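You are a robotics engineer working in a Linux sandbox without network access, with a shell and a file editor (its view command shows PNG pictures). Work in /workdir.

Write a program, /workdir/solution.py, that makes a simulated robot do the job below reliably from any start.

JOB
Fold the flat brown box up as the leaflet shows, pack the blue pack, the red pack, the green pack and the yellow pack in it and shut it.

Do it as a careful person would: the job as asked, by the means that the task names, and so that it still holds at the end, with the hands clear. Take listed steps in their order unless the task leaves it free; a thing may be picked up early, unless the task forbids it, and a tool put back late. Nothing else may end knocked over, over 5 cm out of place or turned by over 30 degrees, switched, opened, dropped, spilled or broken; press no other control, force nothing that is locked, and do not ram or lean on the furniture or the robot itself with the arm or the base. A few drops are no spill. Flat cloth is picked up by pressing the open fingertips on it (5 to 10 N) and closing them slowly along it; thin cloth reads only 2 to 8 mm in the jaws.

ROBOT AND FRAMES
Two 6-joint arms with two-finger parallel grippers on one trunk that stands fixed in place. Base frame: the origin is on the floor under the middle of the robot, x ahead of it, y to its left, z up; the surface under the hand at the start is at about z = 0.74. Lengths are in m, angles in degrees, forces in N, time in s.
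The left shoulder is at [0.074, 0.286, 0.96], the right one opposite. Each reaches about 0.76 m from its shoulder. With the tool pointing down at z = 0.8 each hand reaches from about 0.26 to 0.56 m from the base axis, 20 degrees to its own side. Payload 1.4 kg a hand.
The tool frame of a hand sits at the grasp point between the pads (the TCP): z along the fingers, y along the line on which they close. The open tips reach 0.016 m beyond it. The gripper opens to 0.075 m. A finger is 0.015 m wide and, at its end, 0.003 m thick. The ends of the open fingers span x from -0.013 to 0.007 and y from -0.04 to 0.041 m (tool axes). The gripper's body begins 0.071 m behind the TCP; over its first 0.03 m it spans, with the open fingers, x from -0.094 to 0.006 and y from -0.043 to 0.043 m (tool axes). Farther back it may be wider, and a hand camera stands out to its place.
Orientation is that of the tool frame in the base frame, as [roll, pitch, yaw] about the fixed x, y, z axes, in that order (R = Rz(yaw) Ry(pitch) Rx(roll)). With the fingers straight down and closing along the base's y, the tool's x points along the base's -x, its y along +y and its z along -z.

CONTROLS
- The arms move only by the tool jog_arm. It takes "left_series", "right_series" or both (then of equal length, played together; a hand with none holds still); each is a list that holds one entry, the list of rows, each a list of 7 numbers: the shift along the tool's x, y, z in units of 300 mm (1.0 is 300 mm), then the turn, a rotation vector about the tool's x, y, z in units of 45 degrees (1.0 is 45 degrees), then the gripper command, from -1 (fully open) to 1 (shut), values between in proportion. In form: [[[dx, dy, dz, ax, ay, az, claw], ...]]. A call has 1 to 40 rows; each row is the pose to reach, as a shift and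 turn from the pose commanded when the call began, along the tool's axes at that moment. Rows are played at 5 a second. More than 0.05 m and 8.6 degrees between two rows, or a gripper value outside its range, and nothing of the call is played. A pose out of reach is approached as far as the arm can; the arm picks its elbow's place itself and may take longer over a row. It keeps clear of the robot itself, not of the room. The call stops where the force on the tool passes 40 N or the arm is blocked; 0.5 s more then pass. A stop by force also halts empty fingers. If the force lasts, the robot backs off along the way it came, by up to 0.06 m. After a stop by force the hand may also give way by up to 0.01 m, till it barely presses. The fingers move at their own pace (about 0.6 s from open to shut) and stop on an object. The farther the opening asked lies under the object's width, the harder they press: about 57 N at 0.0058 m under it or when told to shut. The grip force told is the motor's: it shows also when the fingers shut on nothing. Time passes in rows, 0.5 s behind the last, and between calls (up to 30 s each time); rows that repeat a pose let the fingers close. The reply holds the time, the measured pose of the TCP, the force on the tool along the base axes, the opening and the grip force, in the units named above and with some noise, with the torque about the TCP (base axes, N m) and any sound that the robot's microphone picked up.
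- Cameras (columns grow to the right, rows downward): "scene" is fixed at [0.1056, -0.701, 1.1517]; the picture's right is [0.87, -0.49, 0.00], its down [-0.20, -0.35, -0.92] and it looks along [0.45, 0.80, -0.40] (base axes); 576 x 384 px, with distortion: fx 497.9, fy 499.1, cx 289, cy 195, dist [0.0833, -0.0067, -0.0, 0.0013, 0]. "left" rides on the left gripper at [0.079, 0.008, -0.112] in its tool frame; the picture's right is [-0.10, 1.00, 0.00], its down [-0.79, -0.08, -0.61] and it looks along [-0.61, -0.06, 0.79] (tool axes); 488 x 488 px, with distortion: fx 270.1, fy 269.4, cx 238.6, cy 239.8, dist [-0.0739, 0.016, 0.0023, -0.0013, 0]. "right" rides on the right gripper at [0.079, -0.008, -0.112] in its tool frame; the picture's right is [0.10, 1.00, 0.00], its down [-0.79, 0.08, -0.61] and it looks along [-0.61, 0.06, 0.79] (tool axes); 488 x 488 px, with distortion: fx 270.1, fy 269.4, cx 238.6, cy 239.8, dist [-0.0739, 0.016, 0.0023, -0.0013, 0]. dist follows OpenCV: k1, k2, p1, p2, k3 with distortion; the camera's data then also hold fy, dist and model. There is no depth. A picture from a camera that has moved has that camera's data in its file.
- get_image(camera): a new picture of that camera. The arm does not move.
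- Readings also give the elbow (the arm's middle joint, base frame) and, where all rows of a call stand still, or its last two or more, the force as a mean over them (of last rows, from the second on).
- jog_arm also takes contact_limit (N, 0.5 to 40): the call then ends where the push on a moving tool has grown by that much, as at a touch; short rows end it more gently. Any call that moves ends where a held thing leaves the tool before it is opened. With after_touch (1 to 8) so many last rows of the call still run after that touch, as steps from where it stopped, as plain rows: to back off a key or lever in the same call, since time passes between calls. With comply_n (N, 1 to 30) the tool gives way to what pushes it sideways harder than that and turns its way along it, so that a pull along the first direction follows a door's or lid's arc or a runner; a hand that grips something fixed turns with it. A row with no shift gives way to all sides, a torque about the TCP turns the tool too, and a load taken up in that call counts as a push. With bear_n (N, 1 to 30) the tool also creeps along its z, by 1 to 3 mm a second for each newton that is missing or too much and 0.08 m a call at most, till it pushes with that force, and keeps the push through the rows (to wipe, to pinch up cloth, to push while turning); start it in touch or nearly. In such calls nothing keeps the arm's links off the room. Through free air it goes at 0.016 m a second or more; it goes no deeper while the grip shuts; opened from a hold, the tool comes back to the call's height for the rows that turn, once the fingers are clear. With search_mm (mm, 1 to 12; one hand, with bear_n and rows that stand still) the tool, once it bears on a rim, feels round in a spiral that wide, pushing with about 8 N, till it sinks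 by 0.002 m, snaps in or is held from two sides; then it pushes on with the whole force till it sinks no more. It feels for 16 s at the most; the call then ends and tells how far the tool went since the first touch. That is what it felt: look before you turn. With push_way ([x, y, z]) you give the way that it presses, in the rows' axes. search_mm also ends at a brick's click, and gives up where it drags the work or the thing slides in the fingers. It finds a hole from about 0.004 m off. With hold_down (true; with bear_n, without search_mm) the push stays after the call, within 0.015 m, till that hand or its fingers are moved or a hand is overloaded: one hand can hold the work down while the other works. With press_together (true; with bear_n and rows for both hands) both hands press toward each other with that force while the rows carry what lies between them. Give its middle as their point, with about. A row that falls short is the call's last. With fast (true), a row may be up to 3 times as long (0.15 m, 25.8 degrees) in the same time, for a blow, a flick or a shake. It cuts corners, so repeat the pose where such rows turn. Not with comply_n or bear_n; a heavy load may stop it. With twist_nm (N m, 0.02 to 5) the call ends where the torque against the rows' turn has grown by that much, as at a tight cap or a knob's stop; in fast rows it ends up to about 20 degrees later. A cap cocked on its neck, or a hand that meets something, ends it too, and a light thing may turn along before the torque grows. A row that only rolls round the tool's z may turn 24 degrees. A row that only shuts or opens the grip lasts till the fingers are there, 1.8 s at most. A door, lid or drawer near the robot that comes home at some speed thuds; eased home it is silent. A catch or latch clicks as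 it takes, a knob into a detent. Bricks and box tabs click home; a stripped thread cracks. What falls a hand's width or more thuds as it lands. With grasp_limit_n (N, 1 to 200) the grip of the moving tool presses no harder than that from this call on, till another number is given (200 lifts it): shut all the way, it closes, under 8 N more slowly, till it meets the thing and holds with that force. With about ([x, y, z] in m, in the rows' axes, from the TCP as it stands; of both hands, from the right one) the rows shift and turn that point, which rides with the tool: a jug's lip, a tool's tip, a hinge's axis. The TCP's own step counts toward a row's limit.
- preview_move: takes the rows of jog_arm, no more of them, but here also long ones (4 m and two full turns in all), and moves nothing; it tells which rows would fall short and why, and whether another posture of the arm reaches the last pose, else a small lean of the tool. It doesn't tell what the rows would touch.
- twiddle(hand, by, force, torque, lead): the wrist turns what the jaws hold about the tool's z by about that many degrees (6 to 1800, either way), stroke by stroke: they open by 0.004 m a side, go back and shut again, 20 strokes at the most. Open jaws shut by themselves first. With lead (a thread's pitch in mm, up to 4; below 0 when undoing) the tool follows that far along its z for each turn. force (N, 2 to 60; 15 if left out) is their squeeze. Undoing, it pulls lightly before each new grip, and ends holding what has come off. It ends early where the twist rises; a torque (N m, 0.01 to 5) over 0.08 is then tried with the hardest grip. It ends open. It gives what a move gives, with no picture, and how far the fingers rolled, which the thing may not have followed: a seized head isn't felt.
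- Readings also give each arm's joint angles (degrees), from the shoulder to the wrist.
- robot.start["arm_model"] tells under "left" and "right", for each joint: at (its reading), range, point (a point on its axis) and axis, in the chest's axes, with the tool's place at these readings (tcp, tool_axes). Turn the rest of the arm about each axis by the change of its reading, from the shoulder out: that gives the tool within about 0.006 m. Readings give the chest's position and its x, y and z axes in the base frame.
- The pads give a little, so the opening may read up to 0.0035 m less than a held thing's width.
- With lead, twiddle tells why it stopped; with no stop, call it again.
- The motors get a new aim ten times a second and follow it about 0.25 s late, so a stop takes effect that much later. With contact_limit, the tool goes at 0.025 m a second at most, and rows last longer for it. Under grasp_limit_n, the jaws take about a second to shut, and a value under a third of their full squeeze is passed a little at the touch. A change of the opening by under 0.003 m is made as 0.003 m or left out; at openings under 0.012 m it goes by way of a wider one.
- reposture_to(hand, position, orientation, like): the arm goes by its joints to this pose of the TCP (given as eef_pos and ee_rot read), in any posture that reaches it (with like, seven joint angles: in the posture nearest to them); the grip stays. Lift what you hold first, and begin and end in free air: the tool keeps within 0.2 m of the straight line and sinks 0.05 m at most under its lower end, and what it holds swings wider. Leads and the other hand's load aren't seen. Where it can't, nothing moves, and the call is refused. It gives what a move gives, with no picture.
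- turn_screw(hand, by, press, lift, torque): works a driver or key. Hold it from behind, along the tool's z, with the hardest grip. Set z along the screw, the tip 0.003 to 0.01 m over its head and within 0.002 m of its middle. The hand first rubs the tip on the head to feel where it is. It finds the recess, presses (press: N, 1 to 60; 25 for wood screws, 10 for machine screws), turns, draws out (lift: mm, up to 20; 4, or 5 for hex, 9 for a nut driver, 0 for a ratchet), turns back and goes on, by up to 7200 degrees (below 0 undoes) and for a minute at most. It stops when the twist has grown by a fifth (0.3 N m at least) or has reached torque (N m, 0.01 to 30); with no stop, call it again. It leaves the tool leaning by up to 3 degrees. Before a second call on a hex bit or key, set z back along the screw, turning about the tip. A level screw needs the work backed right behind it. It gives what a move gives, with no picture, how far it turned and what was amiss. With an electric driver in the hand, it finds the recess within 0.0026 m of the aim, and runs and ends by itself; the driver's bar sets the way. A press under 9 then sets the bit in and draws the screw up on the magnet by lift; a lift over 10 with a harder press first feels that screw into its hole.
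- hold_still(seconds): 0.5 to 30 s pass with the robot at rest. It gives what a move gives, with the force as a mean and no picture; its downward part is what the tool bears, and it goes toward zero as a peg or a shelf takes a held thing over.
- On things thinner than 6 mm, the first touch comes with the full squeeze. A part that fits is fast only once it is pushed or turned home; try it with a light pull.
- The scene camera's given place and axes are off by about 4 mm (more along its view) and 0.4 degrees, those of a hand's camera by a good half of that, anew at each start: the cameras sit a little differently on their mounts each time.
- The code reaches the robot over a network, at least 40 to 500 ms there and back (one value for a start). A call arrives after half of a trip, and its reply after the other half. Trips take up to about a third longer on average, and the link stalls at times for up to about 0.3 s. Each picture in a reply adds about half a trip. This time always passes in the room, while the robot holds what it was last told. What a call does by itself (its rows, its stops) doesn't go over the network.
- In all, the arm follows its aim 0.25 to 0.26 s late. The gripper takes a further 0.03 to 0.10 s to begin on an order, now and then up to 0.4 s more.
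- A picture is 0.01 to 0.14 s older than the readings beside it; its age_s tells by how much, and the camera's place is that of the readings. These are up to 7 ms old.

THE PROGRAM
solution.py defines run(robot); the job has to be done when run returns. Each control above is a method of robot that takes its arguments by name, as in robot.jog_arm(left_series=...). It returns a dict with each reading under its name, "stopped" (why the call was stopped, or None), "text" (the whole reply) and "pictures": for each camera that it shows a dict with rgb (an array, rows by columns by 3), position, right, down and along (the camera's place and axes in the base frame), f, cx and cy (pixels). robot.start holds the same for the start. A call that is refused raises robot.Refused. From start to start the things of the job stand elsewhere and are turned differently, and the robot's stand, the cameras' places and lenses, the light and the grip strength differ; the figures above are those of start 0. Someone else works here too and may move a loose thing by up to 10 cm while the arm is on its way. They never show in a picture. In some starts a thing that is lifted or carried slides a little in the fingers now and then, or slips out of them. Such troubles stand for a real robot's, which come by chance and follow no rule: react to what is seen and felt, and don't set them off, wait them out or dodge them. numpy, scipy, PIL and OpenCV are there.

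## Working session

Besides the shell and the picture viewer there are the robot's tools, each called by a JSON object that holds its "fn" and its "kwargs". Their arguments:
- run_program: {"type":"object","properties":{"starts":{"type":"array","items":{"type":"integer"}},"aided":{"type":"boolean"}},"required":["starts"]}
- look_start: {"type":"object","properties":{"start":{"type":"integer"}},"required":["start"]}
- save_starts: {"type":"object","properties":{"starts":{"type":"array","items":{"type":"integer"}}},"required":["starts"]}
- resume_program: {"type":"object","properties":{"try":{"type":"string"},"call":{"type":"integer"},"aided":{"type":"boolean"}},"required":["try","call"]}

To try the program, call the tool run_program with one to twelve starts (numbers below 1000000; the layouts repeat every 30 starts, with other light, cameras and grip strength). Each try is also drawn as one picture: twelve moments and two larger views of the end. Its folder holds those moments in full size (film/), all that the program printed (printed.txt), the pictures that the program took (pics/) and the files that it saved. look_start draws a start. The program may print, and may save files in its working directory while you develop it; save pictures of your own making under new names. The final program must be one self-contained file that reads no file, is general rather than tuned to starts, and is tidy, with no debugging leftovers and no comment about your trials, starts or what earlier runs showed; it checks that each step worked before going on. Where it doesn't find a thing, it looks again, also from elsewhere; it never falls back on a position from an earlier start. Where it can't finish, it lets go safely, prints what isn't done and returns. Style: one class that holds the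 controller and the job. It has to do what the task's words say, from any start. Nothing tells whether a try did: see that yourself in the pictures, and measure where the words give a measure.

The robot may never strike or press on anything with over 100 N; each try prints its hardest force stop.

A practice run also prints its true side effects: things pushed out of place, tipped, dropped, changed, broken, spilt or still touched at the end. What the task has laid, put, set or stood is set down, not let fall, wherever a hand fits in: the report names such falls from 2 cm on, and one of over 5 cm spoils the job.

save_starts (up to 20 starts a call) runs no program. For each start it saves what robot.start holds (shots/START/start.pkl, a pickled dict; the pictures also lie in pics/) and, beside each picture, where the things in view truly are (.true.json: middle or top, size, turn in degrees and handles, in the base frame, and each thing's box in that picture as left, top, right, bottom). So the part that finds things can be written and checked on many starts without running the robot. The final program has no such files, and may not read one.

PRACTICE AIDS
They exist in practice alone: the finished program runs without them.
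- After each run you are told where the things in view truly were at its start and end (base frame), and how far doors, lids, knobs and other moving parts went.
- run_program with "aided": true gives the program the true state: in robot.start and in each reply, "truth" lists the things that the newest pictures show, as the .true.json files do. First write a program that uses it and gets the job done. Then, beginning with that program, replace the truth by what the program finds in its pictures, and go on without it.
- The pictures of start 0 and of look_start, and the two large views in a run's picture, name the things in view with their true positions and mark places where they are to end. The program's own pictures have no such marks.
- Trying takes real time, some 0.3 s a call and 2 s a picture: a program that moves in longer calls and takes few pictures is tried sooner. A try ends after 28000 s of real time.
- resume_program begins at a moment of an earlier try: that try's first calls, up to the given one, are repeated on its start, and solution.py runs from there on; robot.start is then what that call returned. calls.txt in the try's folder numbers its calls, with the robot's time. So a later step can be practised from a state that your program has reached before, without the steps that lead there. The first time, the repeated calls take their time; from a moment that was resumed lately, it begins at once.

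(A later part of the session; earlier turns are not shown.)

```bash
cd /workdir && ls && cat dev/core.py
```

```text
dev
o
pics
runs
shots
solution.py
start0
v
"""Fold a flat mailer box, put four packs in it and shut its lid."""
import cv2
import numpy as np
from scipy.ndimage import map_coordinates
from scipy.spatial.transform import Rotation

HANDS = ('left', 'right')
TABLE = 0.74
CARD = 0.003
X, Y, Z = np.eye(3)

# The arm: its six moving joints, their stiffness (N m / rad), friction lag and play.
JOINTS = [0, 1, 3, 4, 5, 6]
STIFFNESS = np.array([80, 80, 80, 10, 10, 10.])
LAG = np.radians([.3, 1.1, .95, .7, .72, .65])
PLAY = np.radians([.17, .07, .07, .06, .07, .09])
TIP = 0.016
WIDE = 0.075


def mirrored(half):
    return half + [(-x, y) for x, y in reversed(half)]


# The blank, in mm: x across it, y towards the lid, the origin under the floor's middle.
# name: (panel it hangs on, way it points from its crease, the crease's distance, outline)
PANELS = {
    'floor': (None, None, None, mirrored([(96.5, -74), (96.5, 74)])),
    'front wall': ('floor', -Y, 74, mirrored([(96.5, -119), (96.5, -74)])),
    'wall top': ('front wall', -Y, 119, mirrored([(96, -126), (96, -119)])),
    'inner wall': ('wall top', -Y, 126, mirrored([(90.6, -167.3), (93.5, -126)])),
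    'back wall': ('floor', Y, 74, mirrored([(96.5, 74), (96.5, 119)])),
    'lid': ('back wall', Y, 119, mirrored([(92, 119), (92, 257)])),
    'lid flap': ('lid', Y, 257, mirrored([(87, 257), (75.7, 293.6)])),
}
for _side, _sign in (('left', -1), ('right', 1)):
    for _name, _parent, _way, _crease, _outline in (
            ('side', 'floor', _sign * X, 96.5,
             [(96.5, -70.7), (141.3, -70.7), (141.3, 70.7), (96.5, 70.7)]),
            ('front ear', _side + ' side', -Y, 70.7,
             [(99.5, -70.7), (99.5, -128), (129.5, -128), (139.3, -108.3), (139.3, -70.7)]),
            ('back ear', _side + ' side', Y, 70.7,
             [(99.5, 70.7), (139.3, 70.7), (139.3, 103.4), (129.5, 123.3), (99.5, 123.3)]),
            ('lid wing', 'lid', _sign * X, 92,
             [(92, 125), (102, 129), (111, 137), (120, 149), (128.8, 166), (128.8, 236), (92, 250.5)])):
        PANELS[_side + ' ' + _name] = (
            _parent, _way, _crease, [(_sign * x, y) for x, y in _outline][::_sign])
TABS = [[(a, -170.3), (b, -170.3), (b, -167), (a, -167)] for a, b in ((37, 70), (-70, -37))]
FLAPS = list(PANELS)[1:]

# What is estimated from the pictures, as places in one vector.
MOUNT = {'scene': slice(0, 6), 'left': slice(6, 12), 'right': slice(12, 18)}
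OFFSET = {'left': slice(18, 24), 'right': slice(24, 30)}
SHIFT = {'left': slice(30, 33), 'right': slice(33, 36)}
BOX = slice(36, 39)
FOLD = {name: 39 + i for i, name in enumerate(FLAPS)}
SIZE = 39 + len(FLAPS)


class Trouble(Exception):
    """A step can't be done as planned."""


def sin(degrees):
    return np.sin(np.radians(degrees))


def cos(degrees):
    return np.cos(np.radians(degrees))


def unit(v):
    return v / np.linalg.norm(v, axis=-1, keepdims=True)


def rotation(vector):
    return cv2.Rodrigues(np.asarray(vector, float))[0]


def turn(axis, degrees):
    return rotation(axis * np.radians(degrees))


def rotation_vector(matrix):
    return Rotation.from_matrix(matrix).as_rotvec()


def tool_axes(along, across):
    """The tool's axes for fingers that point along one way and close along another."""
    z = unit(along)
    y = unit(across - z * (across @ z))
    return np.c_[np.cross(y, z), y, z]


def project(picture, eye, points):
    """Pixels at which a camera with the pose eye sees points."""
    seen = (points - eye[0]) @ eye[1]
    flat = np.clip(seen[..., :2] / np.maximum(seen[..., 2:], .005), -2, 2)
    x, y = flat[..., 0], flat[..., 1]
    k1, k2, p1, p2, _ = picture['dist']
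    r2 = np.minimum(x * x + y * y, 3)
    gain = 1 + k1 * r2 + k2 * r2 * r2
    return np.stack([picture['f'] * (x * gain + 2 * p1 * x * y + p2 * (r2 + 2 * x * x)) + picture['cx'],
                     picture['fy'] * (y * gain + p1 * (r2 + 2 * y * y) + 2 * p2 * x * y) + picture['cy']], -1)


def sample(image, pixels, outside=0.):
    return map_coordinates(image, [pixels[..., 1], pixels[..., 0]], order=1, cval=outside)


def rim_points(outline, spacing=.005):
    """Points along an outline given in mm, with the outward normal at each."""
    corners = np.c_[np.array(outline) / 1000, np.full(len(outline), CARD / 2)]
    points, normals = [], []
    for a, b in zip(corners, np.roll(corners, -1, 0)):
        count = max(1, round(np.linalg.norm(b - a) / spacing))
        points += [a + (b - a) * (i + .5) / count for i in range(count)]
        normals += [np.cross(unit(b - a), Z)] * count
    return np.array(points), np.array(normals)


RIMS = [(name, *rim_points(panel[3])) for name, panel in PANELS.items()]
RIMS += [('inner wall', *rim_points(tab)) for tab in TABS]


class BoxPacker:
    def __init__(self, robot):
        self.robot = robot
        self.reading = robot.start
        chest = np.array(robot.start['chest position'])
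        self.arm, self.sent, self.aim, self.joints, self.lag = {}, {}, {}, {}, {}
        for hand in HANDS:
            model = robot.start['arm_model'][hand]
            axes = Rotation.from_matrix(np.array(model['tool_axes']).T).as_matrix()
            self.arm[hand] = dict(
                zero=np.radians(model['at'])[JOINTS], range=np.radians(model['range'])[JOINTS],
                points=np.array(model['point'])[JOINTS] + chest, axes=unit(np.array(model['axis'])[JOINTS]),
                tip=np.array(model['tcp']) + chest + TIP * axes[:, 2], tool=axes)
        self.state = np.zeros(SIZE)
        spread = np.zeros(SIZE)
        spread[MOUNT['scene']] = [.004, .004, .007, .008, .008, .008]
        for hand in HANDS:
            spread[MOUNT[hand]] = [.0025] * 3 + [.005] * 3
            spread[OFFSET[hand]] = [.015, .02, .02, .045, .03, .03]
            spread[SHIFT[hand]] = [.012, .006, .006]
            self.joints[hand] = self.read_joints(hand)
            self.lag[hand] = np.zeros(6)
            self.sent[hand] = self.joints[hand]
            self.aim[hand] = (WIDE, np.zeros(6))
        self.doubt = np.diag(spread ** 2)

    def call(self, control, **arguments):
        reply = getattr(self.robot, control)(**arguments)
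        if 'left_eef_pos' in reply:
            self.reading = reply
        return reply

    # ---------------------------------------------------------------- kinematics

    def chain(self, hand, joints):
        """Fingertip place, tool axes, Jacobian and joint places of the ideal arm."""
        arm = self.arm[hand]
        spin, move, points, axes = np.eye(3), np.zeros(3), [], []
        for point, axis, angle in zip(arm['points'], arm['axes'], joints - arm['zero']):
            points.append(spin @ point + move)
            axes.append(spin @ axis)
            spin = spin @ rotation(axis * angle)
            move = points[-1] - spin @ point
        tip, points, axes = spin @ arm['tip'] + move, np.array(points), np.array(axes)
        return tip, spin @ arm['tool'], np.r_[np.cross(axes, tip - points).T, axes.T], points

    def solve(self, hand, tip, axes, joints):
        """Joint angles of the ideal arm for a pose, or None where it is out of reach."""
        weight = np.array([1, 1, 1, .2, .2, .2])
        for _ in range(25):
            place, tool, jacobian, _ = self.chain(hand, joints)
            error = np.r_[tip - place, rotation_vector(axes @ tool.T)] * weight
            if np.abs(error).max() < 2e-5:
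                return joints
            jacobian = jacobian * weight[:, None]
            step = np.linalg.solve(jacobian.T @ jacobian + 1e-5 * np.eye(6), jacobian.T @ error)
            joints = joints + step * min(1, .5 / np.abs(step).max())
        return None

    def read_joints(self, hand):
        axes = Rotation.from_euler('xyz', self.reading[hand + '_ee_rot'], degrees=True).as_matrix()
        rough = np.radians(self.reading[hand + '_joint angles'])[JOINTS]
        fine = self.solve(hand, np.array(self.reading[hand + '_eef_pos']) + TIP * axes[:, 2], axes, rough)
        return rough if fine is None else fine

    def pose(self, hand, joints=None):
        """Where the fingertips truly are at these joint readings (the present ones if left out)."""
        if joints is None:
            joints = self.read_joints(hand) - PLAY * self.lag[hand] / LAG
        tip, axes, _, _ = self.chain(hand, joints + self.state[OFFSET[hand]])
        return tip + self.state[SHIFT[hand]], axes

    def posture(self, hand, tip, axes, near=None, margin=0.):
        """Joint readings at which the fingertips truly take a pose, or None."""
        offset, limits = self.state[OFFSET[hand]], self.arm[hand]['range']
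        if near is None:
            away = tip - .18 * axes[:, 2] - self.arm[hand]['points'][0]
            near = np.r_[-np.arctan2(away[1], away[0]), np.radians([40, 90, 45, 90, 0])]
            tool = self.chain(hand, near + offset)[1]
            left_over = rotation_vector(tool.T @ axes)
            near[5] = -2 * np.arctan2(*Rotation.from_rotvec(left_over).as_quat()[2:]) * (
                self.arm[hand]['axes'][5] @ -self.arm[hand]['tool'][:, 2])
        joints = self.solve(hand, tip - self.state[SHIFT[hand]], axes, near + offset)
        if joints is None:
            return None
        joints = (joints - offset + np.pi) % (2 * np.pi) - np.pi
        return joints if min(np.minimum(joints - limits[:, 0], limits[:, 1] - joints)) > margin else None

    def opening(self, hand):
        return self.reading[hand + '_opening']

    def force(self, hand):
        return np.array(self.reading.get(hand + '_mean force', self.reading[hand + '_contact_force']))

    # ---------------------------------------------------------------- motion

    def plan(self, hand, ways, counts):
        """Joint readings, openings and loads along straight lines through waypoints.

        A waypoint is (tip, axes, opening, load); None keeps a part as it is. The load is the
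        force that the hand is to exert, or that force with its torque about the fingertips.
        """
        joints, steps = self.joints[hand], []
        for (a, b), count in zip(zip(ways, ways[1:]), counts):
            swing = rotation_vector(a[1].T @ b[1])
            for part in np.arange(1, count + 1) / count:
                joints = self.posture(hand, a[0] + (b[0] - a[0]) * part, a[1] @ rotation(swing * part), joints)
                if joints is None:
                    raise Trouble('the %s hand does not reach %s' % (hand, b[0].round(3)))
                steps.append((joints, b[2], a[3] + (b[3] - a[3]) * part))
        return steps

    def move(self, left=None, right=None, step=.02, degrees=5, hold=0, **options):
        ways = {}
        for hand, given in zip(HANDS, (left, right)):
            if given is not None:
                ways[hand] = [(*self.pose(hand, self.joints[hand]), *self.aim[hand])]
                for way in given if isinstance(given, list) else [given]:
                    way = [old if new is None else new for old, new in zip(ways[hand][-1], (*way, None, None, None))]
                    ways[hand].append((*way[:3], np.r_[way[3], 0, 0, 0][:6]))
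        counts = np.ceil(np.max([[max(np.linalg.norm(b[0] - a[0]) / step, np.linalg.norm(b[3] - a[3]) / 4, .1,
                                      np.degrees(np.linalg.norm(rotation_vector(a[1].T @ b[1]))) / degrees)
                                  for a, b in zip(way, way[1:])] for way in ways.values()], 0)).astype(int)
        return self.play({hand: self.plan(hand, way, counts) for hand, way in ways.items()}, hold, **options)

    def play(self, steps, hold=0, **options):
        """Command the steps, each led by what friction and the load take away from it."""
        orders = {}
        for hand, path in steps.items():
            orders[hand] = [(self.sent[hand], None)]
            for joints, opening, load in path + path[-1:] * hold:
                self.lag[hand] = np.clip(self.lag[hand] + 6 * (joints - self.joints[hand]), -LAG, LAG)
                self.joints[hand], self.aim[hand] = joints, (opening, load)
                bend = self.chain(hand, joints)[2].T @ load / STIFFNESS
                limits = self.arm[hand]['range']
                order = joints + self.lag[hand] * (1 + PLAY / LAG) + bend
                orders[hand].append((np.clip(order, limits[:, 0] + .01, limits[:, 1] - .01), opening))
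        rows = {hand: [] for hand in orders}
        longest = 2.5 if options.get('fast') else 1
        for i in range(1, len(next(iter(orders.values())))):
            parts = 1
            for hand, order in orders.items():
                a, b = self.grasp_point(hand, order[i - 1][0]), self.grasp_point(hand, order[i][0])
                parts = max(parts, np.linalg.norm(b[0] - a[0]) / .045 / longest,
                            np.linalg.norm(rotation_vector(a[1].T @ b[1])) / .138 / longest)
            for hand, order in orders.items():
                rows[hand] += [(order[i - 1][0] + (order[i][0] - order[i - 1][0]) * part, order[i][1])
                               for part in np.arange(1, np.ceil(parts) + 1) / np.ceil(parts)]
        for first in range(0, len(next(iter(rows.values()))), 40):
            series = {}
            for hand in rows:
                origin, axes = self.grasp_point(hand, self.sent[hand])
                series[hand + '_series'] = [[]]
                for self.sent[hand], opening in rows[hand][first:first + 40]:
                    place, tool = self.grasp_point(hand, self.sent[hand])
                    series[hand + '_series'][0].append(
                        np.r_[(place - origin) @ axes / .3, rotation_vector(axes.T @ tool) / (np.pi / 4),
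                              np.clip(1 - 2 * opening / WIDE, -1, 1)].tolist())
            reply = self.call('jog_arm', **series, **options)
            if reply['stopped'] or 'out of reach' in reply['text']:
                for hand in rows:
                    self.joints[hand] = self.sent[hand] = self.read_joints(hand)
                    self.lag[hand], self.aim[hand] = np.zeros(6), (self.aim[hand][0], np.zeros(6))
                raise Trouble('a move was cut short: %s' % (reply['stopped'] or 'out of reach'))
        for hand in rows:
            if not self.aim[hand][1].any():
                read = self.read_joints(hand)
                self.lag[hand] = np.clip(self.sent[hand] - read, -LAG, LAG)
                self.joints[hand] = read - PLAY * self.lag[hand] / LAG

    def grasp_point(self, hand, joints):
        tip, axes, _, _ = self.chain(hand, joints)
        return tip - TIP * axes[:, 2], axes

    def swing(self, hand, tip, axes, opening=None, hold=0):
        """Go to a pose through free air, by the joints."""
        goal, start = self.posture(hand, tip, axes), self.joints[hand]
        if goal is None:
            raise Trouble('the %s hand does not reach %s' % (hand, tip.round(3)))
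        count = int(np.abs((goal - start) * [1.5, 1.5, 1.5, 1, 1, .5]).max() / .12) + 1
        opening = self.aim[hand][0] if opening is None else opening
        parts = np.arange(1, count + 1) / count
        self.play({hand: [(start + (goal - start) * part, opening, np.zeros(6)) for part in parts]},
                  hold, fast=True)

    # ---------------------------------------------------------------- the box as a model

    def frames(self, state=None):
        """For each panel, the turn and shift that take it from the flat blank to where it is."""
        state = self.state if state is None else state
        x, y, yaw = state[BOX]
        frames = {'floor': (rotation(Z * yaw), np.array([x, y, TABLE]))}
        for name in FLAPS:
            parent, way, crease, _ = PANELS[name]
            pivot = way * crease / 1000 + Z * CARD / 2
            fold = rotation(np.cross(way, Z) * state[FOLD[name]])
            spin, move = frames[parent]
            frames[name] = (spin @ fold, spin @ (pivot - fold @ pivot) + move)
        return frames

    def at(self, x, y, z=0., panel='floor'):
        """The place of a point given in mm on a panel of the flat blank."""
        spin, move = self.frames()[panel]
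        return spin @ np.array([x, y, z]) / 1000 + move

    def way(self, direction):
        return rotation(Z * self.state[BOX][2]) @ direction

    def fold(self, name):
        return np.degrees(self.state[FOLD[name]])

    def expect(self, folds=None, shift=.003, spread=8):
        """Note that the box may have moved, and the angles that flaps are now thought to have."""
        self.doubt[BOX, BOX] += np.diag([shift, shift, shift / .15]) ** 2
        for name, angle in (folds or {}).items():
            i = FOLD[name]
            self.state[i], self.doubt[i], self.doubt[:, i] = np.radians(angle), 0, 0
            self.doubt[i, i] = np.radians(spread) ** 2

    # ---------------------------------------------------------------- seeing

    def view(self, camera, picture=None):
        """Take a picture and sort its pixels into card, dark things and the rest."""
        view = dict(picture or self.call('get_image', camera=camera)['pictures'][camera], camera=camera)
        if camera != 'scene':
            view['joints'] = self.read_joints(camera)
            view['play'] = PLAY * self.lag[camera] / LAG
        raw = view['rgb'].astype('f4')
        smooth = cv2.GaussianBlur(raw, (0, 0), 1)
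        warmth = (smooth[..., 0] - smooth[..., 2]) / (smooth[..., 0] + smooth[..., 2] + 10)
        bright = smooth.max(2)
        grey = (np.ptp(smooth, axis=2) < .2 * bright) & (bright > np.percentile(bright, 55))
        balance = np.median(smooth[grey], 0) if grey.sum() > 500 else np.ones(3)
        view['colour'] = smooth * (balance.mean() / balance).astype('f4')
        red, green, blue = view['colour'].transpose(2, 0, 1)
        warmth = (red - blue) / (red + blue + 15)
        hue = (red - green) / np.maximum(red - blue, 1)
        card = (warmth > .11) & (warmth < .55) & (hue > .25) & (hue < .75)
        level = np.percentile(red[card], 70) if card.sum() > 200 else 150
        dark = ((bright < .36 * level) & (warmth < .2)).astype('u1')
        dark = cv2.morphologyEx(dark, cv2.MORPH_OPEN, np.ones((5, 5), 'u1'))
        card &= dark == 0
        ratio = np.median(raw[card, 2] / np.maximum(raw[card, 0], 1)) if card.any() else .6
        view['card'], view['dark'] = card.astype('f4'), cv2.dilate(dark, np.ones((5, 5), 'u1')).astype('f4')
        view['greyness'] = cv2.GaussianBlur(raw[..., 2] - ratio * raw[..., 0], (0, 0), .7) / (level * (1 - ratio))
        return view

    def eye(self, view, state=None):
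        """The true place and axes of the camera that took a picture."""
        state = self.state if state is None else state
        camera, place = view['camera'], np.array(view['position'])
        axes = Rotation.from_matrix(np.c_[view['right'], view['down'], view['along']]).as_matrix()
        if camera != 'scene':
            read = self.chain(camera, view['joints'])
            true = self.chain(camera, view['joints'] - view['play'] + state[OFFSET[camera]])
            spin = true[1] @ read[1].T
            place, axes = true[0] + spin @ (place - read[0]) + state[SHIFT[camera]], spin @ axes
        mount = state[MOUNT[camera]]
        return place + axes @ mount[:3], axes @ rotation(mount[3:])

    def outline(self, view, eye, frames):
        """The box's shape in a picture, as a mask."""
        mask = np.zeros(view['card'].shape, 'u1')
        for name, points, _ in RIMS:
            spin, move = frames[name]
            for side in (-CARD / 2, CARD / 2):
                pixels = project(view, eye, (points + Z * side) @ spin.T + move)
                cv2.fillPoly(mask, [np.round(pixels * 8).astype('i4')], 1, shift=3)
        return mask

    def edges(self, view, eye, state):
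        """Points of the box's outline in a picture.

        Gives their pixels, the outward normal at each, and how far each moves along it
        for a shift and turn of the camera and for a change of the box's own state.
        """
        frames = self.frames(state)
        names = np.concatenate([[name] * len(points) for name, points, _ in RIMS])
        points = np.vstack([points @ frames[name][0].T + frames[name][1] for name, points, _ in RIMS])
        outward = np.vstack([normals @ frames[name][0].T for name, _, normals in RIMS])
        up = np.vstack([np.tile(frames[name][0][:, 2], (len(normals), 1)) for name, _, normals in RIMS])
        pixels = project(view, eye, points)
        slope = np.stack([project(view, eye, points + axis * 1e-4) - pixels for axis in (X, Y, Z)], -1) * 1e4
        along = np.einsum('nij,nj->ni', slope, np.cross(up, outward))
        normal = unit(along[:, ::-1] * [1, -1] + 1e-9)
        gradient = np.einsum('ni,nij->nj', normal, slope)
        sign = np.sign((gradient * outward).sum(1))[:, None]
        normal, gradient = normal * sign, gradient * sign
        points = points + up * np.sign((gradient * up).sum(1))[:, None] * CARD / 2
        pixels = project(view, eye, points)
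        mask = self.outline(view, eye, frames)
        keep = (points - eye[0]) @ eye[1][:, 2] > .04
        for reach in (2.5, 5):
            keep &= sample(mask, pixels + normal * reach, 1) == 0
        names, points, pixels, normal, gradient = (a[keep] for a in (names, points, pixels, normal, gradient))
        own = np.zeros((len(points), SIZE))
        own[:, BOX] = np.c_[gradient[:, :2], np.cross(points - frames['floor'][1], gradient)[:, 2]]
        for name in FLAPS:
            moved, flap = names == name, name
            while flap != 'floor':
                parent, way, crease, _ = PANELS[flap]
                spin, move = frames[flap]
                pivot = spin @ (way * crease / 1000 + Z * CARD / 2) + move
                own[moved, FOLD[flap]] = np.cross(points[moved] - pivot, gradient[moved]) @ spin @ np.cross(way, Z)
                flap = parent
        return pixels, normal, -np.c_[gradient, np.cross(points - eye[0], gradient)], own

    def fit(self, view, start=None):
        """Refine the state by the box's outline in a picture. Gives how many of its points agree.

        The camera is allowed a small error of its own in each picture.
        """
        camera = view['camera']
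        doubt = np.zeros((SIZE + 6, SIZE + 6))
        doubt[:SIZE, :SIZE], doubt[SIZE:, SIZE:] = self.doubt, np.diag([.0005] * 3 + [.002] * 3) ** 2
        prior = np.r_[self.state, np.zeros(6)]
        state = prior.copy() if start is None else np.r_[start, np.zeros(6)]
        place, axes = self.eye(view)
        twists = np.zeros((6, SIZE + 6))
        twists[:, SIZE:] = np.eye(6)
        for part in (MOUNT, OFFSET, SHIFT):
            for i in range(SIZE)[part.get(camera, slice(0))]:
                other = self.eye(view, self.state + np.eye(SIZE)[i] * 1e-5)
                twists[:, i] = np.r_[other[0] - place, rotation_vector(other[1] @ axes.T)] * 1e5
        for reach in (30, 20, 13, 8, 5, 3, 3) if camera != 'scene' else (12, 8, 5, 3, 3):
            place, axes = self.eye(view, state)
            eye = place + state[SIZE:SIZE + 3], rotation(state[SIZE + 3:]) @ axes
            pixels, normal, by_camera, own = self.edges(view, eye, state)
            if len(pixels) < 20:
                return 0.
            slopes = by_camera @ twists + np.pad(own, ((0, 0), (0, 6)))
            offsets = np.arange(-reach - 1, reach + 1.1, .5)
            line = pixels[:, None] + offsets[:, None] * normal[:, None]
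            level = sample(view['greyness'], line, np.nan)
            rise = np.nan_to_num(level[:, 2:] - level[:, :-2])
            line, offsets = line[:, 1:-1], offsets[1:-1]
            valid = sample(view['card'], line - 3 * normal[:, None]) * (1 - sample(view['dark'], line, 1))
            score = rise * valid / (1 + (offsets / reach) ** 2)
            rows, best = np.arange(len(pixels)), score[:, 1:-1].argmax(1) + 1
            a, b, c = (rise[rows, best + i] for i in (-1, 0, 1))
            miss = offsets[best] + np.clip(.25 * (a - c) / np.minimum(a - 2 * b + c, -1e-6), -.5, .5)
            found = score[rows, best] > .05
            visible = sample(view['dark'], pixels, 1) < .5
            noise = np.hypot(.7, .0007 * np.linalg.norm(by_camera[:, :3], axis=1)) * max(1, reach / 5)
            step = np.zeros(SIZE + 6)
            for _ in range(4):
                weight = found / noise ** 2 / (1 + ((miss - slopes @ step) / (.4 + reach / 5)) ** 2)
                after = np.linalg.solve(np.eye(SIZE + 6) + doubt @ (slopes.T * weight) @ slopes, doubt)
                step = prior - state + after @ (slopes.T * weight) @ (miss + slopes @ (state - prior))
            state = state + step
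        agreed = (found & (np.abs(miss - slopes @ step) < 1.3)).sum()
        share = agreed / max(visible.sum(), 40)
        if share > .55:
            self.state, self.doubt = state[:SIZE], (after + after.T)[:SIZE, :SIZE] / 2
        return share

    def look(self, hand, target, distance=.26, rolls=(0, 40, -40, 80, -80), tilts=(0, 12, 24, 36)):
        """Bring a hand's camera over a point and take a picture."""
        away = unit((target - self.arm[hand]['points'][0]) * [1, 1, 0])
        for tilt in tilts:
            for roll in rolls:
                axes = turn(np.cross(away, Z), tilt) @ turn(Z, roll) @ tool_axes(-Z, np.cross(Z, away))
                tip = target - axes @ (distance * np.array([-.36, 0, .93]) + [.079, 0, -.128])
                if tip[0] > .29 and self.posture(hand, tip, axes, margin=.06) is not None:
                    self.swing(hand, tip, axes, WIDE, hold=2)
                    return self.view(hand)
        raise Trouble('the %s hand cannot look at %s' % (hand, target.round(3)))

    def park(self, hand):
        side = 1 if hand == 'left' else -1
        self.swing(hand, np.array([.33, .4 * side, .94]), tool_axes(-Z + .2 * X, Y), WIDE)
```

```bash
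cd /workdir && cat dev/devkit.py && cat solution.py && cat o && cat dev/mont.py && cat dev/tr.py
```

```text
import sys,pickle,os,time,glob,json,copy
from core import *
np.set_printoptions(precision=4,suppress=True,linewidth=200)
def deg(a): return np.degrees(a).round(1)
def mm(a): return (np.asarray(a)*1e3).round(1)
class Dev(BoxPacker):
    n=0; truth={}; keep=True
    def call(self,control,**a):
        r=super().call(control,**a)
        if control!='preview_move': self.n+=1
        if r.get('truth'): self.truth={**self.truth,**{t['name'].replace('flat brown box ',''):dict(t,n=self.n) for t in r['truth']}}
        if control not in('get_image','preview_move'):
            extra=[l for l in r['text'].split('\n') if not l.startswith(('t:','left_','right_','chest','left joints allow','right joints allow'))]
            if extra or r['stopped']: print('  call',self.n,r['stopped'],extra)
        return r
    def view(self,camera,picture=None):
        v=super().view(camera,picture)
        if self.keep: pickle.dump(dict(view={k:x for k,x in v.items() if k not in('card','dark','greyness','colour')},state=self.state,doubt=self.doubt,truth=self.truth,n=self.n),open('view_%03d_%s.pkl'%(self.n,camera),'wb'))
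        return v
    def mark(self,tag=''):
        d={k:v for k,v in self.__dict__.items() if k!='robot'}; d['reading']={k:v for k,v in self.reading.items() if k not in('pictures','truth')}
        pickle.dump(d,open('mark_%03d.pkl'%self.n,'wb')); print('MARK',self.n,tag,'t',self.reading['t'])
    @classmethod
    def resume(cls,robot,run,n):
        s=cls.__new__(cls); s.__dict__.update(pickle.load(open(glob.glob('/workdir/runs/%s*/mark_%03d.pkl'%(run,n))[0],'rb'))); s.robot=robot; return s
    def angles(self,*cams):
        n=self.n
        for c in cams: self.view(c)
        T={k:t for k,t in self.truth.items() if t['n']>n or not cams}; b=T.get('flat brown box')
        print('   ',self.n,'true',b and (b['centre'],b['yaw'],b['tilt']),{k:t['now'] for k,t in T.items() if 'now' in t and abs(t['now'])>.5})
    def take_truth(self,pose=True):
        b=self.truth['flat brown box']
        if pose: self.state[BOX]=b['centre'][0],b['centre'][1],np.radians(b['yaw'])
        for k in FLAPS:
            if k in self.truth: self.state[FOLD[k]]=np.radians(self.truth[k]['now'])
    def est(self): print('    est',self.state[BOX][:2],deg(self.state[BOX][2]),{k:round(float(self.fold(k)),1) for k in FLAPS if abs(self.fold(k))>.5})
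    def local(self,p): R,t=self.frames()['floor']; return mm((p-t)@R)
    def show(self,h,tag=''):
        p,R=self.pose(h); c,C=self.pose(h,self.joints[h])
        print(tag,self.n,h[0],'tip',self.local(p),'err',mm((p-c)@self.frames()['floor'][0]),'rot',deg(rotation_vector(R@C.T)),'F',self.force(h).round(),'w',mm(self.opening(h)),'N',self.reading[h+'_finger_force'])
    def draw(self,v,name=None):
        im=cv2.resize(v['rgb'][...,::-1],None,fx=2,fy=2,interpolation=cv2.INTER_CUBIC)
        px=self.edges(v,self.eye(v),self.state)[0]
        for p in px: cv2.circle(im,tuple(np.round((p*2+.5)*4).astype(int).tolist()),4,(0,0,255),-1,cv2.LINE_AA,2)
        if name: cv2.imwrite(name,im)
        return im
def offline(s,cls=Dev):
    from tr import start
    class R: pass
    r=R(); r.start=start(s%30); b=cls(r); b.keep=False; return b
def out(): sys.stdout=open('out.txt','w',buffering=1)

def begin(b):
    b.truth={t['name'].replace('flat brown box ',''):dict(t,n=0) for t in b.robot.start['truth']}
    b.take_truth(); b.expect(shift=.004)
    for c in ('scene','left','right'): b.fit(b.view(c,b.robot.start['pictures'][c]))
    b.park('left')
    for h,other in (('right','left'),('left','right')):
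        if h=='left': b.park('right')
        for (x,y),d,roll in (((0,-60),.3,0),((40,-90),.22,-70),((-40,60),.22,70),((0,100),.26,0)):
            print(h,round(b.fit(b.look(h,b.at(x,y),d,rolls=(roll,roll*.6))),2),end=' ')
    print(); b.est(); b.angles(); b.mark('calibrated')
import sys; sys.path.insert(0,'/workdir/dev')
from devkit import *
def run(robot):
    out(); b=Dev.resume(robot,'028',18)
    h='left'; name='right lid wing'; L=.0368; u=b.way(X); k=-1; O=b.at(92,200)
    def W(a,t,w,lift,opening,press,at=1,pull=0):
        c=cos(t)*u+sin(t)*Z; inner=O-a*u+Z*(CARD+lift); F=-press*Z-pull*u
        return (inner+c*w/2,tool_axes(sin(t)*u-cos(t)*Z,k*c),opening,np.r_[F,np.cross(-c*w/2*at,F)])
    if b.posture(h,*W(.02,0,.07,0,0,0)[:2],margin=.2) is None: k=1
    b.swing(h,*W(.02,10,.075,.05,0,0)[:2],WIDE)
    def down(a):
        b.move(left=[W(a,-3,WIDE,z,WIDE,0) for z in (.012,.008)]); b.show(h,'near'); print('   want',b.local(W(a,-3,WIDE,.008,0,0)[0]))
        return [W(a,-3,WIDE,z,WIDE,0) for z in (.006,.004,.002,0)]+[W(a,-3,WIDE,0,WIDE,27,0)]
    def see():
        b.expect({name:b.truth[name]['now']+5},spread=10); print('fit',b.fit(b.view(h)),b.fit(b.view('scene'))); b.angles(); b.est()
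    for i in range(4):
        a=.03; w=lambda t: .066-t*.0002
        b.move(left=down(a)+[W(a,-3,w(0),0,.05,27,.3,3)],hold=4,grasp_limit_n=13); b.show(h,'bite')
        b.move(left=[W(a,t,w(t),0,0,27,1,7) for t in (0,4,8,12,16,20,22)],hold=8)
        b.show(h,'top'); b.angles(h); top=b.truth[name]['now']; W0=b.opening(h)
        b.move(left=[W(a,16,W0,0,W0+.01,24),W(a,8,.065,0,WIDE,20),W(a,0,WIDE,0,WIDE,10),W(a,0,WIDE,0,WIDE,0),W(a,0,WIDE,.045,WIDE,0)],hold=1); b.view(h); see(); b.mark('pinch %d'%i); O=b.at(92,200); u=b.way(X)
        if top>100: break
    a=.045
    b.move(left=[W(a,0,WIDE,.045,WIDE,0)])
    b.move(left=down(a)+[W(a,28,WIDE,0,WIDE,27,1,5)]); b.angles(h)
    b.move(left=[W(a,28,w,0,w,27,1,7) for w in np.linspace(.07,.018,9)],hold=2,grasp_limit_n=22); b.show(h,'closed'); b.angles(h)
    for t in (20,12,5):
        b.move(left=[W(a,t,.018,0,.018,27,.3,6)],hold=2); b.show(h,'flat'); b.angles(h)
    b.mark('flat')
    b.call('hold_still',seconds=5); b.angles(h)
    b.move(left=[W(a,20,.022,0,.022,25)]+[W(a,20,w,0,w,20) for w in (.035,.05,.065)]+[W(a,0,WIDE,0,WIDE,10),W(a,0,WIDE,0,WIDE,0),W(a,0,WIDE,.05,WIDE,0)],hold=1); b.view(h); see(); b.mark('done')
#!/bin/bash
cat $(ls -d /workdir/runs/* | tail -1)/out.txt; cat $(ls -d /workdir/runs/* | tail -1)/printed.txt | tail -20
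#!/usr/bin/env python3
"""mont.py RUN pattern [cols] [scale] [slice]: montage of pictures of a run into v/a.png"""
import sys,glob,cv2,numpy as np,os
run=sorted(glob.glob('/workdir/runs/*'))[-1] if sys.argv[1]=='-' else glob.glob('/workdir/runs/%s*'%sys.argv[1])[0]
f=sorted(sum([glob.glob(run+'/'+p) for p in sys.argv[2].split(',')],[]))
cols=int(sys.argv[3]) if len(sys.argv)>3 else 4; sc=float(sys.argv[4]) if len(sys.argv)>4 else 1
if len(sys.argv)>5: f=eval('f[%s]'%sys.argv[5])
ims=[]
for x in f:
    im=cv2.imread(x); im=cv2.resize(im,None,fx=sc,fy=sc,interpolation=cv2.INTER_AREA if sc<1 else cv2.INTER_CUBIC)
    cv2.putText(im,os.path.basename(x)[:-4],(4,16),0,.5,(0,255,255),1); ims.append(im)
h=max(i.shape[0] for i in ims); w=max(i.shape[1] for i in ims)
M=np.zeros((h*((len(ims)+cols-1)//cols),w*min(cols,len(ims)),3),'u1')
for k,i in enumerate(ims): M[k//cols*h:k//cols*h+i.shape[0],k%cols*w:k%cols*w+i.shape[1]]=i
cv2.imwrite('/workdir/v/a.png',M); print(run,len(ims),M.shape)
import json, numpy as np, pickle
def truth(s):
    d={}
    for c in ['scene','left','right']:
        for t in json.load(open(f'/workdir/shots/{s}/pics/000_{c}.true.json'))['things']:
            d.setdefault(t['name'],t)
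    return d
def start(s): return pickle.load(open(f'/workdir/shots/{s}/start.pkl','rb'))
```

View /workdir/start0/pics/000_scene.png

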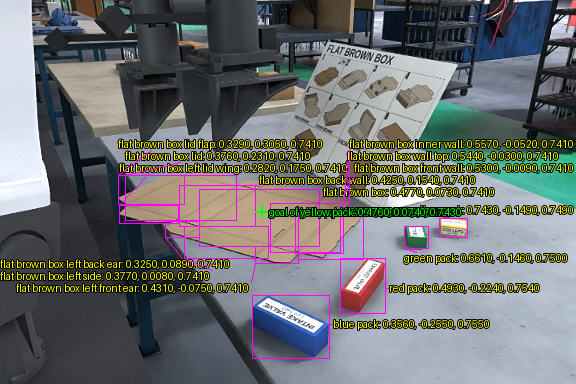

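```bash
cd /workdir && ./o; ls runs; ls v; ls dev; cat shots/14/pics/000_scene.true.json | head -150
```

```text
near 20 l tip [ 98.3 202.    6. ] err [0. 0. 0.] rot [0. 0. 0.] F [-2.  1. -0.] w 75.0 N 0.1
   want [ 99.4 200.    9. ]
bite 21 l tip [ 93.1 203.   -4.6] err [-1.8  3.  -5.9] rot [0.8 0.2 0.2] F [ 6.  0. 24.] w 65.9 N 14.0
top 22 l tip [ 49.2 201.2  -4.8] err [-41.4   1.2 -19.3] rot [ 1.1  8.5 -0.6] F [ 6.  1. 25.] w 10.4 N 0.0
    23 true ([0.398, 0.093, 0.742], -1.0, 0) {}
fit 0.9333333333333333 0.9929328621908127
    27 true ([0.397, 0.093, 0.742], -1.0, 0) {}
    est [0.3999 0.0911] -1.3 {'right lid wing': -0.9}
MARK 27 pinch 0 t 45.3
near 28 l tip [ 98.6 200.5   9.2] err [0. 0. 0.] rot [0. 0. 0.] F [-2.  0.  0.] w 74.7 N 0.0
   want [ 99.4 200.    9. ]
bite 29 l tip [ 91.2 202.5  -4.8] err [-3.7  2.5 -6. ] rot [0.7 0.5 0.2] F [ 6.  1. 25.] w 62.3 N 13.6
top 30 l tip [ 49.3 201.   -3.8] err [-41.2   1.  -18.3] rot [ 0.9  8.2 -0.6] F [ 6.  0. 24.] w 10.4 N 0.1
    31 true ([0.391, 0.093, 0.742], -1.0, 0) {'right lid wing': 4.0}
fit 0.9010989010989011 1.0
    35 true ([0.39, 0.093, 0.742], -1.0, 0) {'right lid wing': 4.0}
    est [0.3933 0.0911] -1.1 {'right lid wing': 3.0}
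MARK 35 pinch 1 t 58.2
near 36 l tip [ 94.7 200.4   9.2] err [0. 0. 0.] rot [0. 0. 0.] F [-0. -0.  0.] w 74.9 N 0.1
   want [ 99.4 200.    9. ]
bite 37 l tip [ 91.6 201.5  -4.4] err [-3.4  1.5 -5.7] rot [0.7 0.3 0. ] F [ 5.  0. 24.] w 61.0 N 14.8
top 38 l tip [ 69.7 202.3   3.7] err [-20.8   2.3 -10.8] rot [0.7 4.8 0.6] F [ 8. -0. 24.] w 56.8 N 10.5
    39 true ([0.382, 0.093, 0.742], -1.0, 0) {'right lid wing': 38.9}
fit 0.9318181818181818 0.9862068965517241
    43 true ([0.382, 0.093, 0.742], -1.0, 0) {'right lid wing': 16.1}
    est [0.3846 0.0911] -0.7 {'right lid wing': 14.5}
MARK 43 pinch 2 t 71.5
near 44 l tip [ 96.2 200.1   8.4] err [0. 0. 0.] rot [0. 0. 0.] F [ 0. -1.  1.] w 75.0 N 0.1
   want [ 99.4 200.    9. ]
bite 45 l tip [ 91.2 202.   -4. ] err [-3.8  2.  -5.2] rot [ 0.7  0.8 -0.2] F [ 4.  0. 24.] w 60.2 N 12.0
top 46 l tip [ 71.8 202.2   4. ] err [-18.7   2.2 -10.5] rot [1.  3.8 0.5] F [ 7.  0. 23.] w 52.2 N 8.9
    47 true ([0.378, 0.093, 0.742], 0.0, 0) {'right lid wing': 57.4}
fit 0.9431818181818182 0.9931740614334471
    51 true ([0.378, 0.093, 0.742], 0.0, 0) {'right lid wing': 27.6}
    est [0.38   0.0911] -0.4 {'right lid wing': 25.9}
MARK 51 pinch 3 t 84.5
near 53 l tip [ 84.7 199.5  10. ] err [0. 0. 0.] rot [0. 0. 0.] F [-0. -1.  2.] w 75.0 N 0.1
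   want [ 84.4 200.    9. ]
    55 true ([0.377, 0.092, 0.742], 0.0, 0) {'right lid wing': 28.1}
closed 56 l tip [ 39.  202.6   0.6] err [-15.9   2.6  -6.7] rot [ 1.   3.6 -0. ] F [ 6.  1. 28.] w 18.1 N 0.2
    57 true ([0.377, 0.093, 0.742], 0.0, 0) {'right lid wing': 28.1}
flat 58 l tip [ 40.6 202.4  -1.1] err [-14.9   2.4  -7.2] rot [ 0.   3.5 -0.2] F [ 2.  2. 31.] w 18.4 N 0.0
    59 true ([0.377, 0.093, 0.742], 0.0, 0) {'right lid wing': 28.1}
flat 60 l tip [ 42.1 202.1  -2.6] err [-13.7   2.1  -7.5] rot [-0.4  3.1 -0.2] F [ 4.  2. 28.] w 18.6 N 0.0
    61 true ([0.377, 0.093, 0.742], 0.0, 0) {'right lid wing': 28.1}
flat 62 l tip [ 43.7 202.3  -3.8] err [-12.3   2.3  -7.6] rot [-0.4  2.9 -0. ] F [ 5.  1. 27.] w 19.0 N 0.1
    63 true ([0.377, 0.092, 0.742], 0.0, 0) {'right lid wing': 28.1}
MARK 63 flat t 98.7
    65 true ([0.377, 0.092, 0.742], 0.0, 0) {'right lid wing': 28.1}
fit 0.9354838709677419 0.9826388888888888
    69 true ([0.377, 0.092, 0.742], 0.0, 0) {'right lid wing': 12.2}
    est [0.3783 0.0905] -0.0 {'right lid wing': 10.8}
MARK 69 done t 109.1
003_start0
004_start14
005_start0
006_start14
007_start14
008_start2
009_start2
010_start2
011_start2
012_start2
013_start9
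014_start9
015_start9
016_start9
017_start14
018_start14
019_start14
020_start14
021_start14
022_start14
023_start14
024_start14
025_start2
025_start9
026_start2
026_start9
027_start2
027_start9
028_start14
029_start14
030_start14
031_start14
032_start14
033_start14
a.png
b.png
m0.png
m1.png
__pycache__
an1.py
an2.py
an3.py
an4.py
an5.py
an6.py
cal1.pkl
cal1.py
cal1b.pkl
cal2.py
cal3.py
core.py
devkit.py
flat.py
lib.py
mont.py
shape.py
t1.py
tr.py
{"time_s": 0.0, "things": [{"name": "flat brown box", "centre": [0.405, 0.094, 0.741], "size": [0.193, 0.148, 0.003], "yaw": -2.0, "tilt": 0, "foot_top_z": [0.74, 0.743], "box": [255, 197, 337, 225]}, {"name": "blue pack", "centre": [0.277, -0.298, 0.755], "size": [0.096, 0.031, 0.031], "yaw": -61.0, "tilt": 0, "foot_top_z": [0.74, 0.771], "box": [277, 266, 324, 302]}, {"name": "flat brown box inside", "top": [0.405, 0.095, 0.743], "size": [0.166, 0.111], "yaw": -2.0}, {"name": "red pack", "centre": [0.456, -0.223, 0.754], "size": [0.096, 0.028, 0.028], "yaw": 81.0, "tilt": 0, "foot_top_z": [0.74, 0.768], "box": [351, 238, 378, 271]}, {"name": "green pack", "centre": [0.317, -0.181, 0.75], "size": [0.042, 0.032, 0.02], "yaw": 179.0, "tilt": 0, "foot_top_z": [0.74, 0.76], "box": [287, 248, 310, 265]}, {"name": "yellow pack", "centre": [0.385, -0.183, 0.749], "size": [0.042, 0.032, 0.018], "yaw": 22.0, "tilt": 0, "foot_top_z": [0.74, 0.758], "box": [315, 244, 339, 262]}, {"name": "flat brown box left side", "centre": [0.285, 0.097, 0.741], "moves": "turns", "axis": [0.03, 1.0, 0.0], "pivot": [0.308, 0.097, 0.741], "now": 0.0, "shut_open": [90.0, 0.0], "box": [238, 203, 267, 226]}, {"name": "flat brown box left front ear", "centre": [0.282, -0.002, 0.741], "handles": [[0.291, -0.024, 0.741]], "moves": "turns", "axis": [-1.0, 0.03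, 0.0], "pivot": [0.283, 0.027, 0.741], "now": -0.0, "shut_open": [90.0, 0.0], "box": [251, 223, 271, 235]}, {"name": "flat brown box left back ear", "centre": [0.289, 0.194, 0.741], "handles": [[0.298, 0.212, 0.741]], "moves": "turns", "axis": [1.0, -0.03, 0.0], "pivot": [0.287, 0.168, 0.741], "now": 0.0, "shut_open": [90.0, 0.0], "box": [237, 197, 253, 205]}, {"name": "flat brown box front wall", "centre": [0.402, -0.003, 0.741], "moves": "turns", "axis": [-1.0, 0.03, 0.0], "pivot": [0.402, 0.02, 0.741], "now": -0.0, "shut_open": [90.0, 0.0], "box": [267, 216, 344, 232]}, {"name": "flat brown box wall top", "centre": [0.401, -0.029, 0.741], "moves": "turns", "axis": [-1.0, 0.03, 0.0], "pivot": [0.401, -0.025, 0.741], "now": -0.0, "shut_open": [90.0, 0.0], "box": [273, 222, 343, 232]}, {"name": "flat brown box inner wall", "centre": [0.4, -0.054, 0.741], "handles": [[0.399, -0.068, 0.741]], "moves": "turns", "axis": [-1.0, 0.03, 0.0], "pivot": [0.401, -0.032, 0.741], "now": 0.0, "shut_open": [90.0, 0.0], "box": [274, 223, 349, 240]}, {"name": "flat brown box back wall", "centre": [0.408, 0.19, 0.741], "moves": "turns", "axis": [1.0, -0.03, 0.0], "pivot": [0.407, 0.168, 0.741], "now": -0.0, "shut_open": [90.0, 0.0], "box": [251, 191, 318, 203]}, {"name": "flat brown box left lid wing", "centre": [0.302, 0.288, 0.741], "handles": [[0.29, 0.299, 0.741]], "moves": "turns", "axis": [0.03, 1.0, 0.0], "pivot": [0.319, 0.285, 0.741], "now": 0.0, "shut_open": [90.0, 0.0], "box": [231, 183, 251, 197]}, {"name": "flat brown box right side", "centre": [0.524, 0.09, 0.741], "moves": "turns", "axis": [-0.03, -1.0, 0.0], "pivot": [0.501, 0.091, 0.741], "now": 0.0, "shut_open": [90.0, 0.0], "box": [319, 195, 352, 216]}, {"name": "flat brown box right front ear", "centre": [0.52, -0.009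, 0.741], "handles": [[0.515, -0.031, 0.741]], "moves": "turns", "axis": [-1.0, 0.03, 0.0], "pivot": [0.522, 0.019, 0.741], "now": -0.0, "shut_open": [90.0, 0.0], "box": [338, 213, 357, 225]}]}
```

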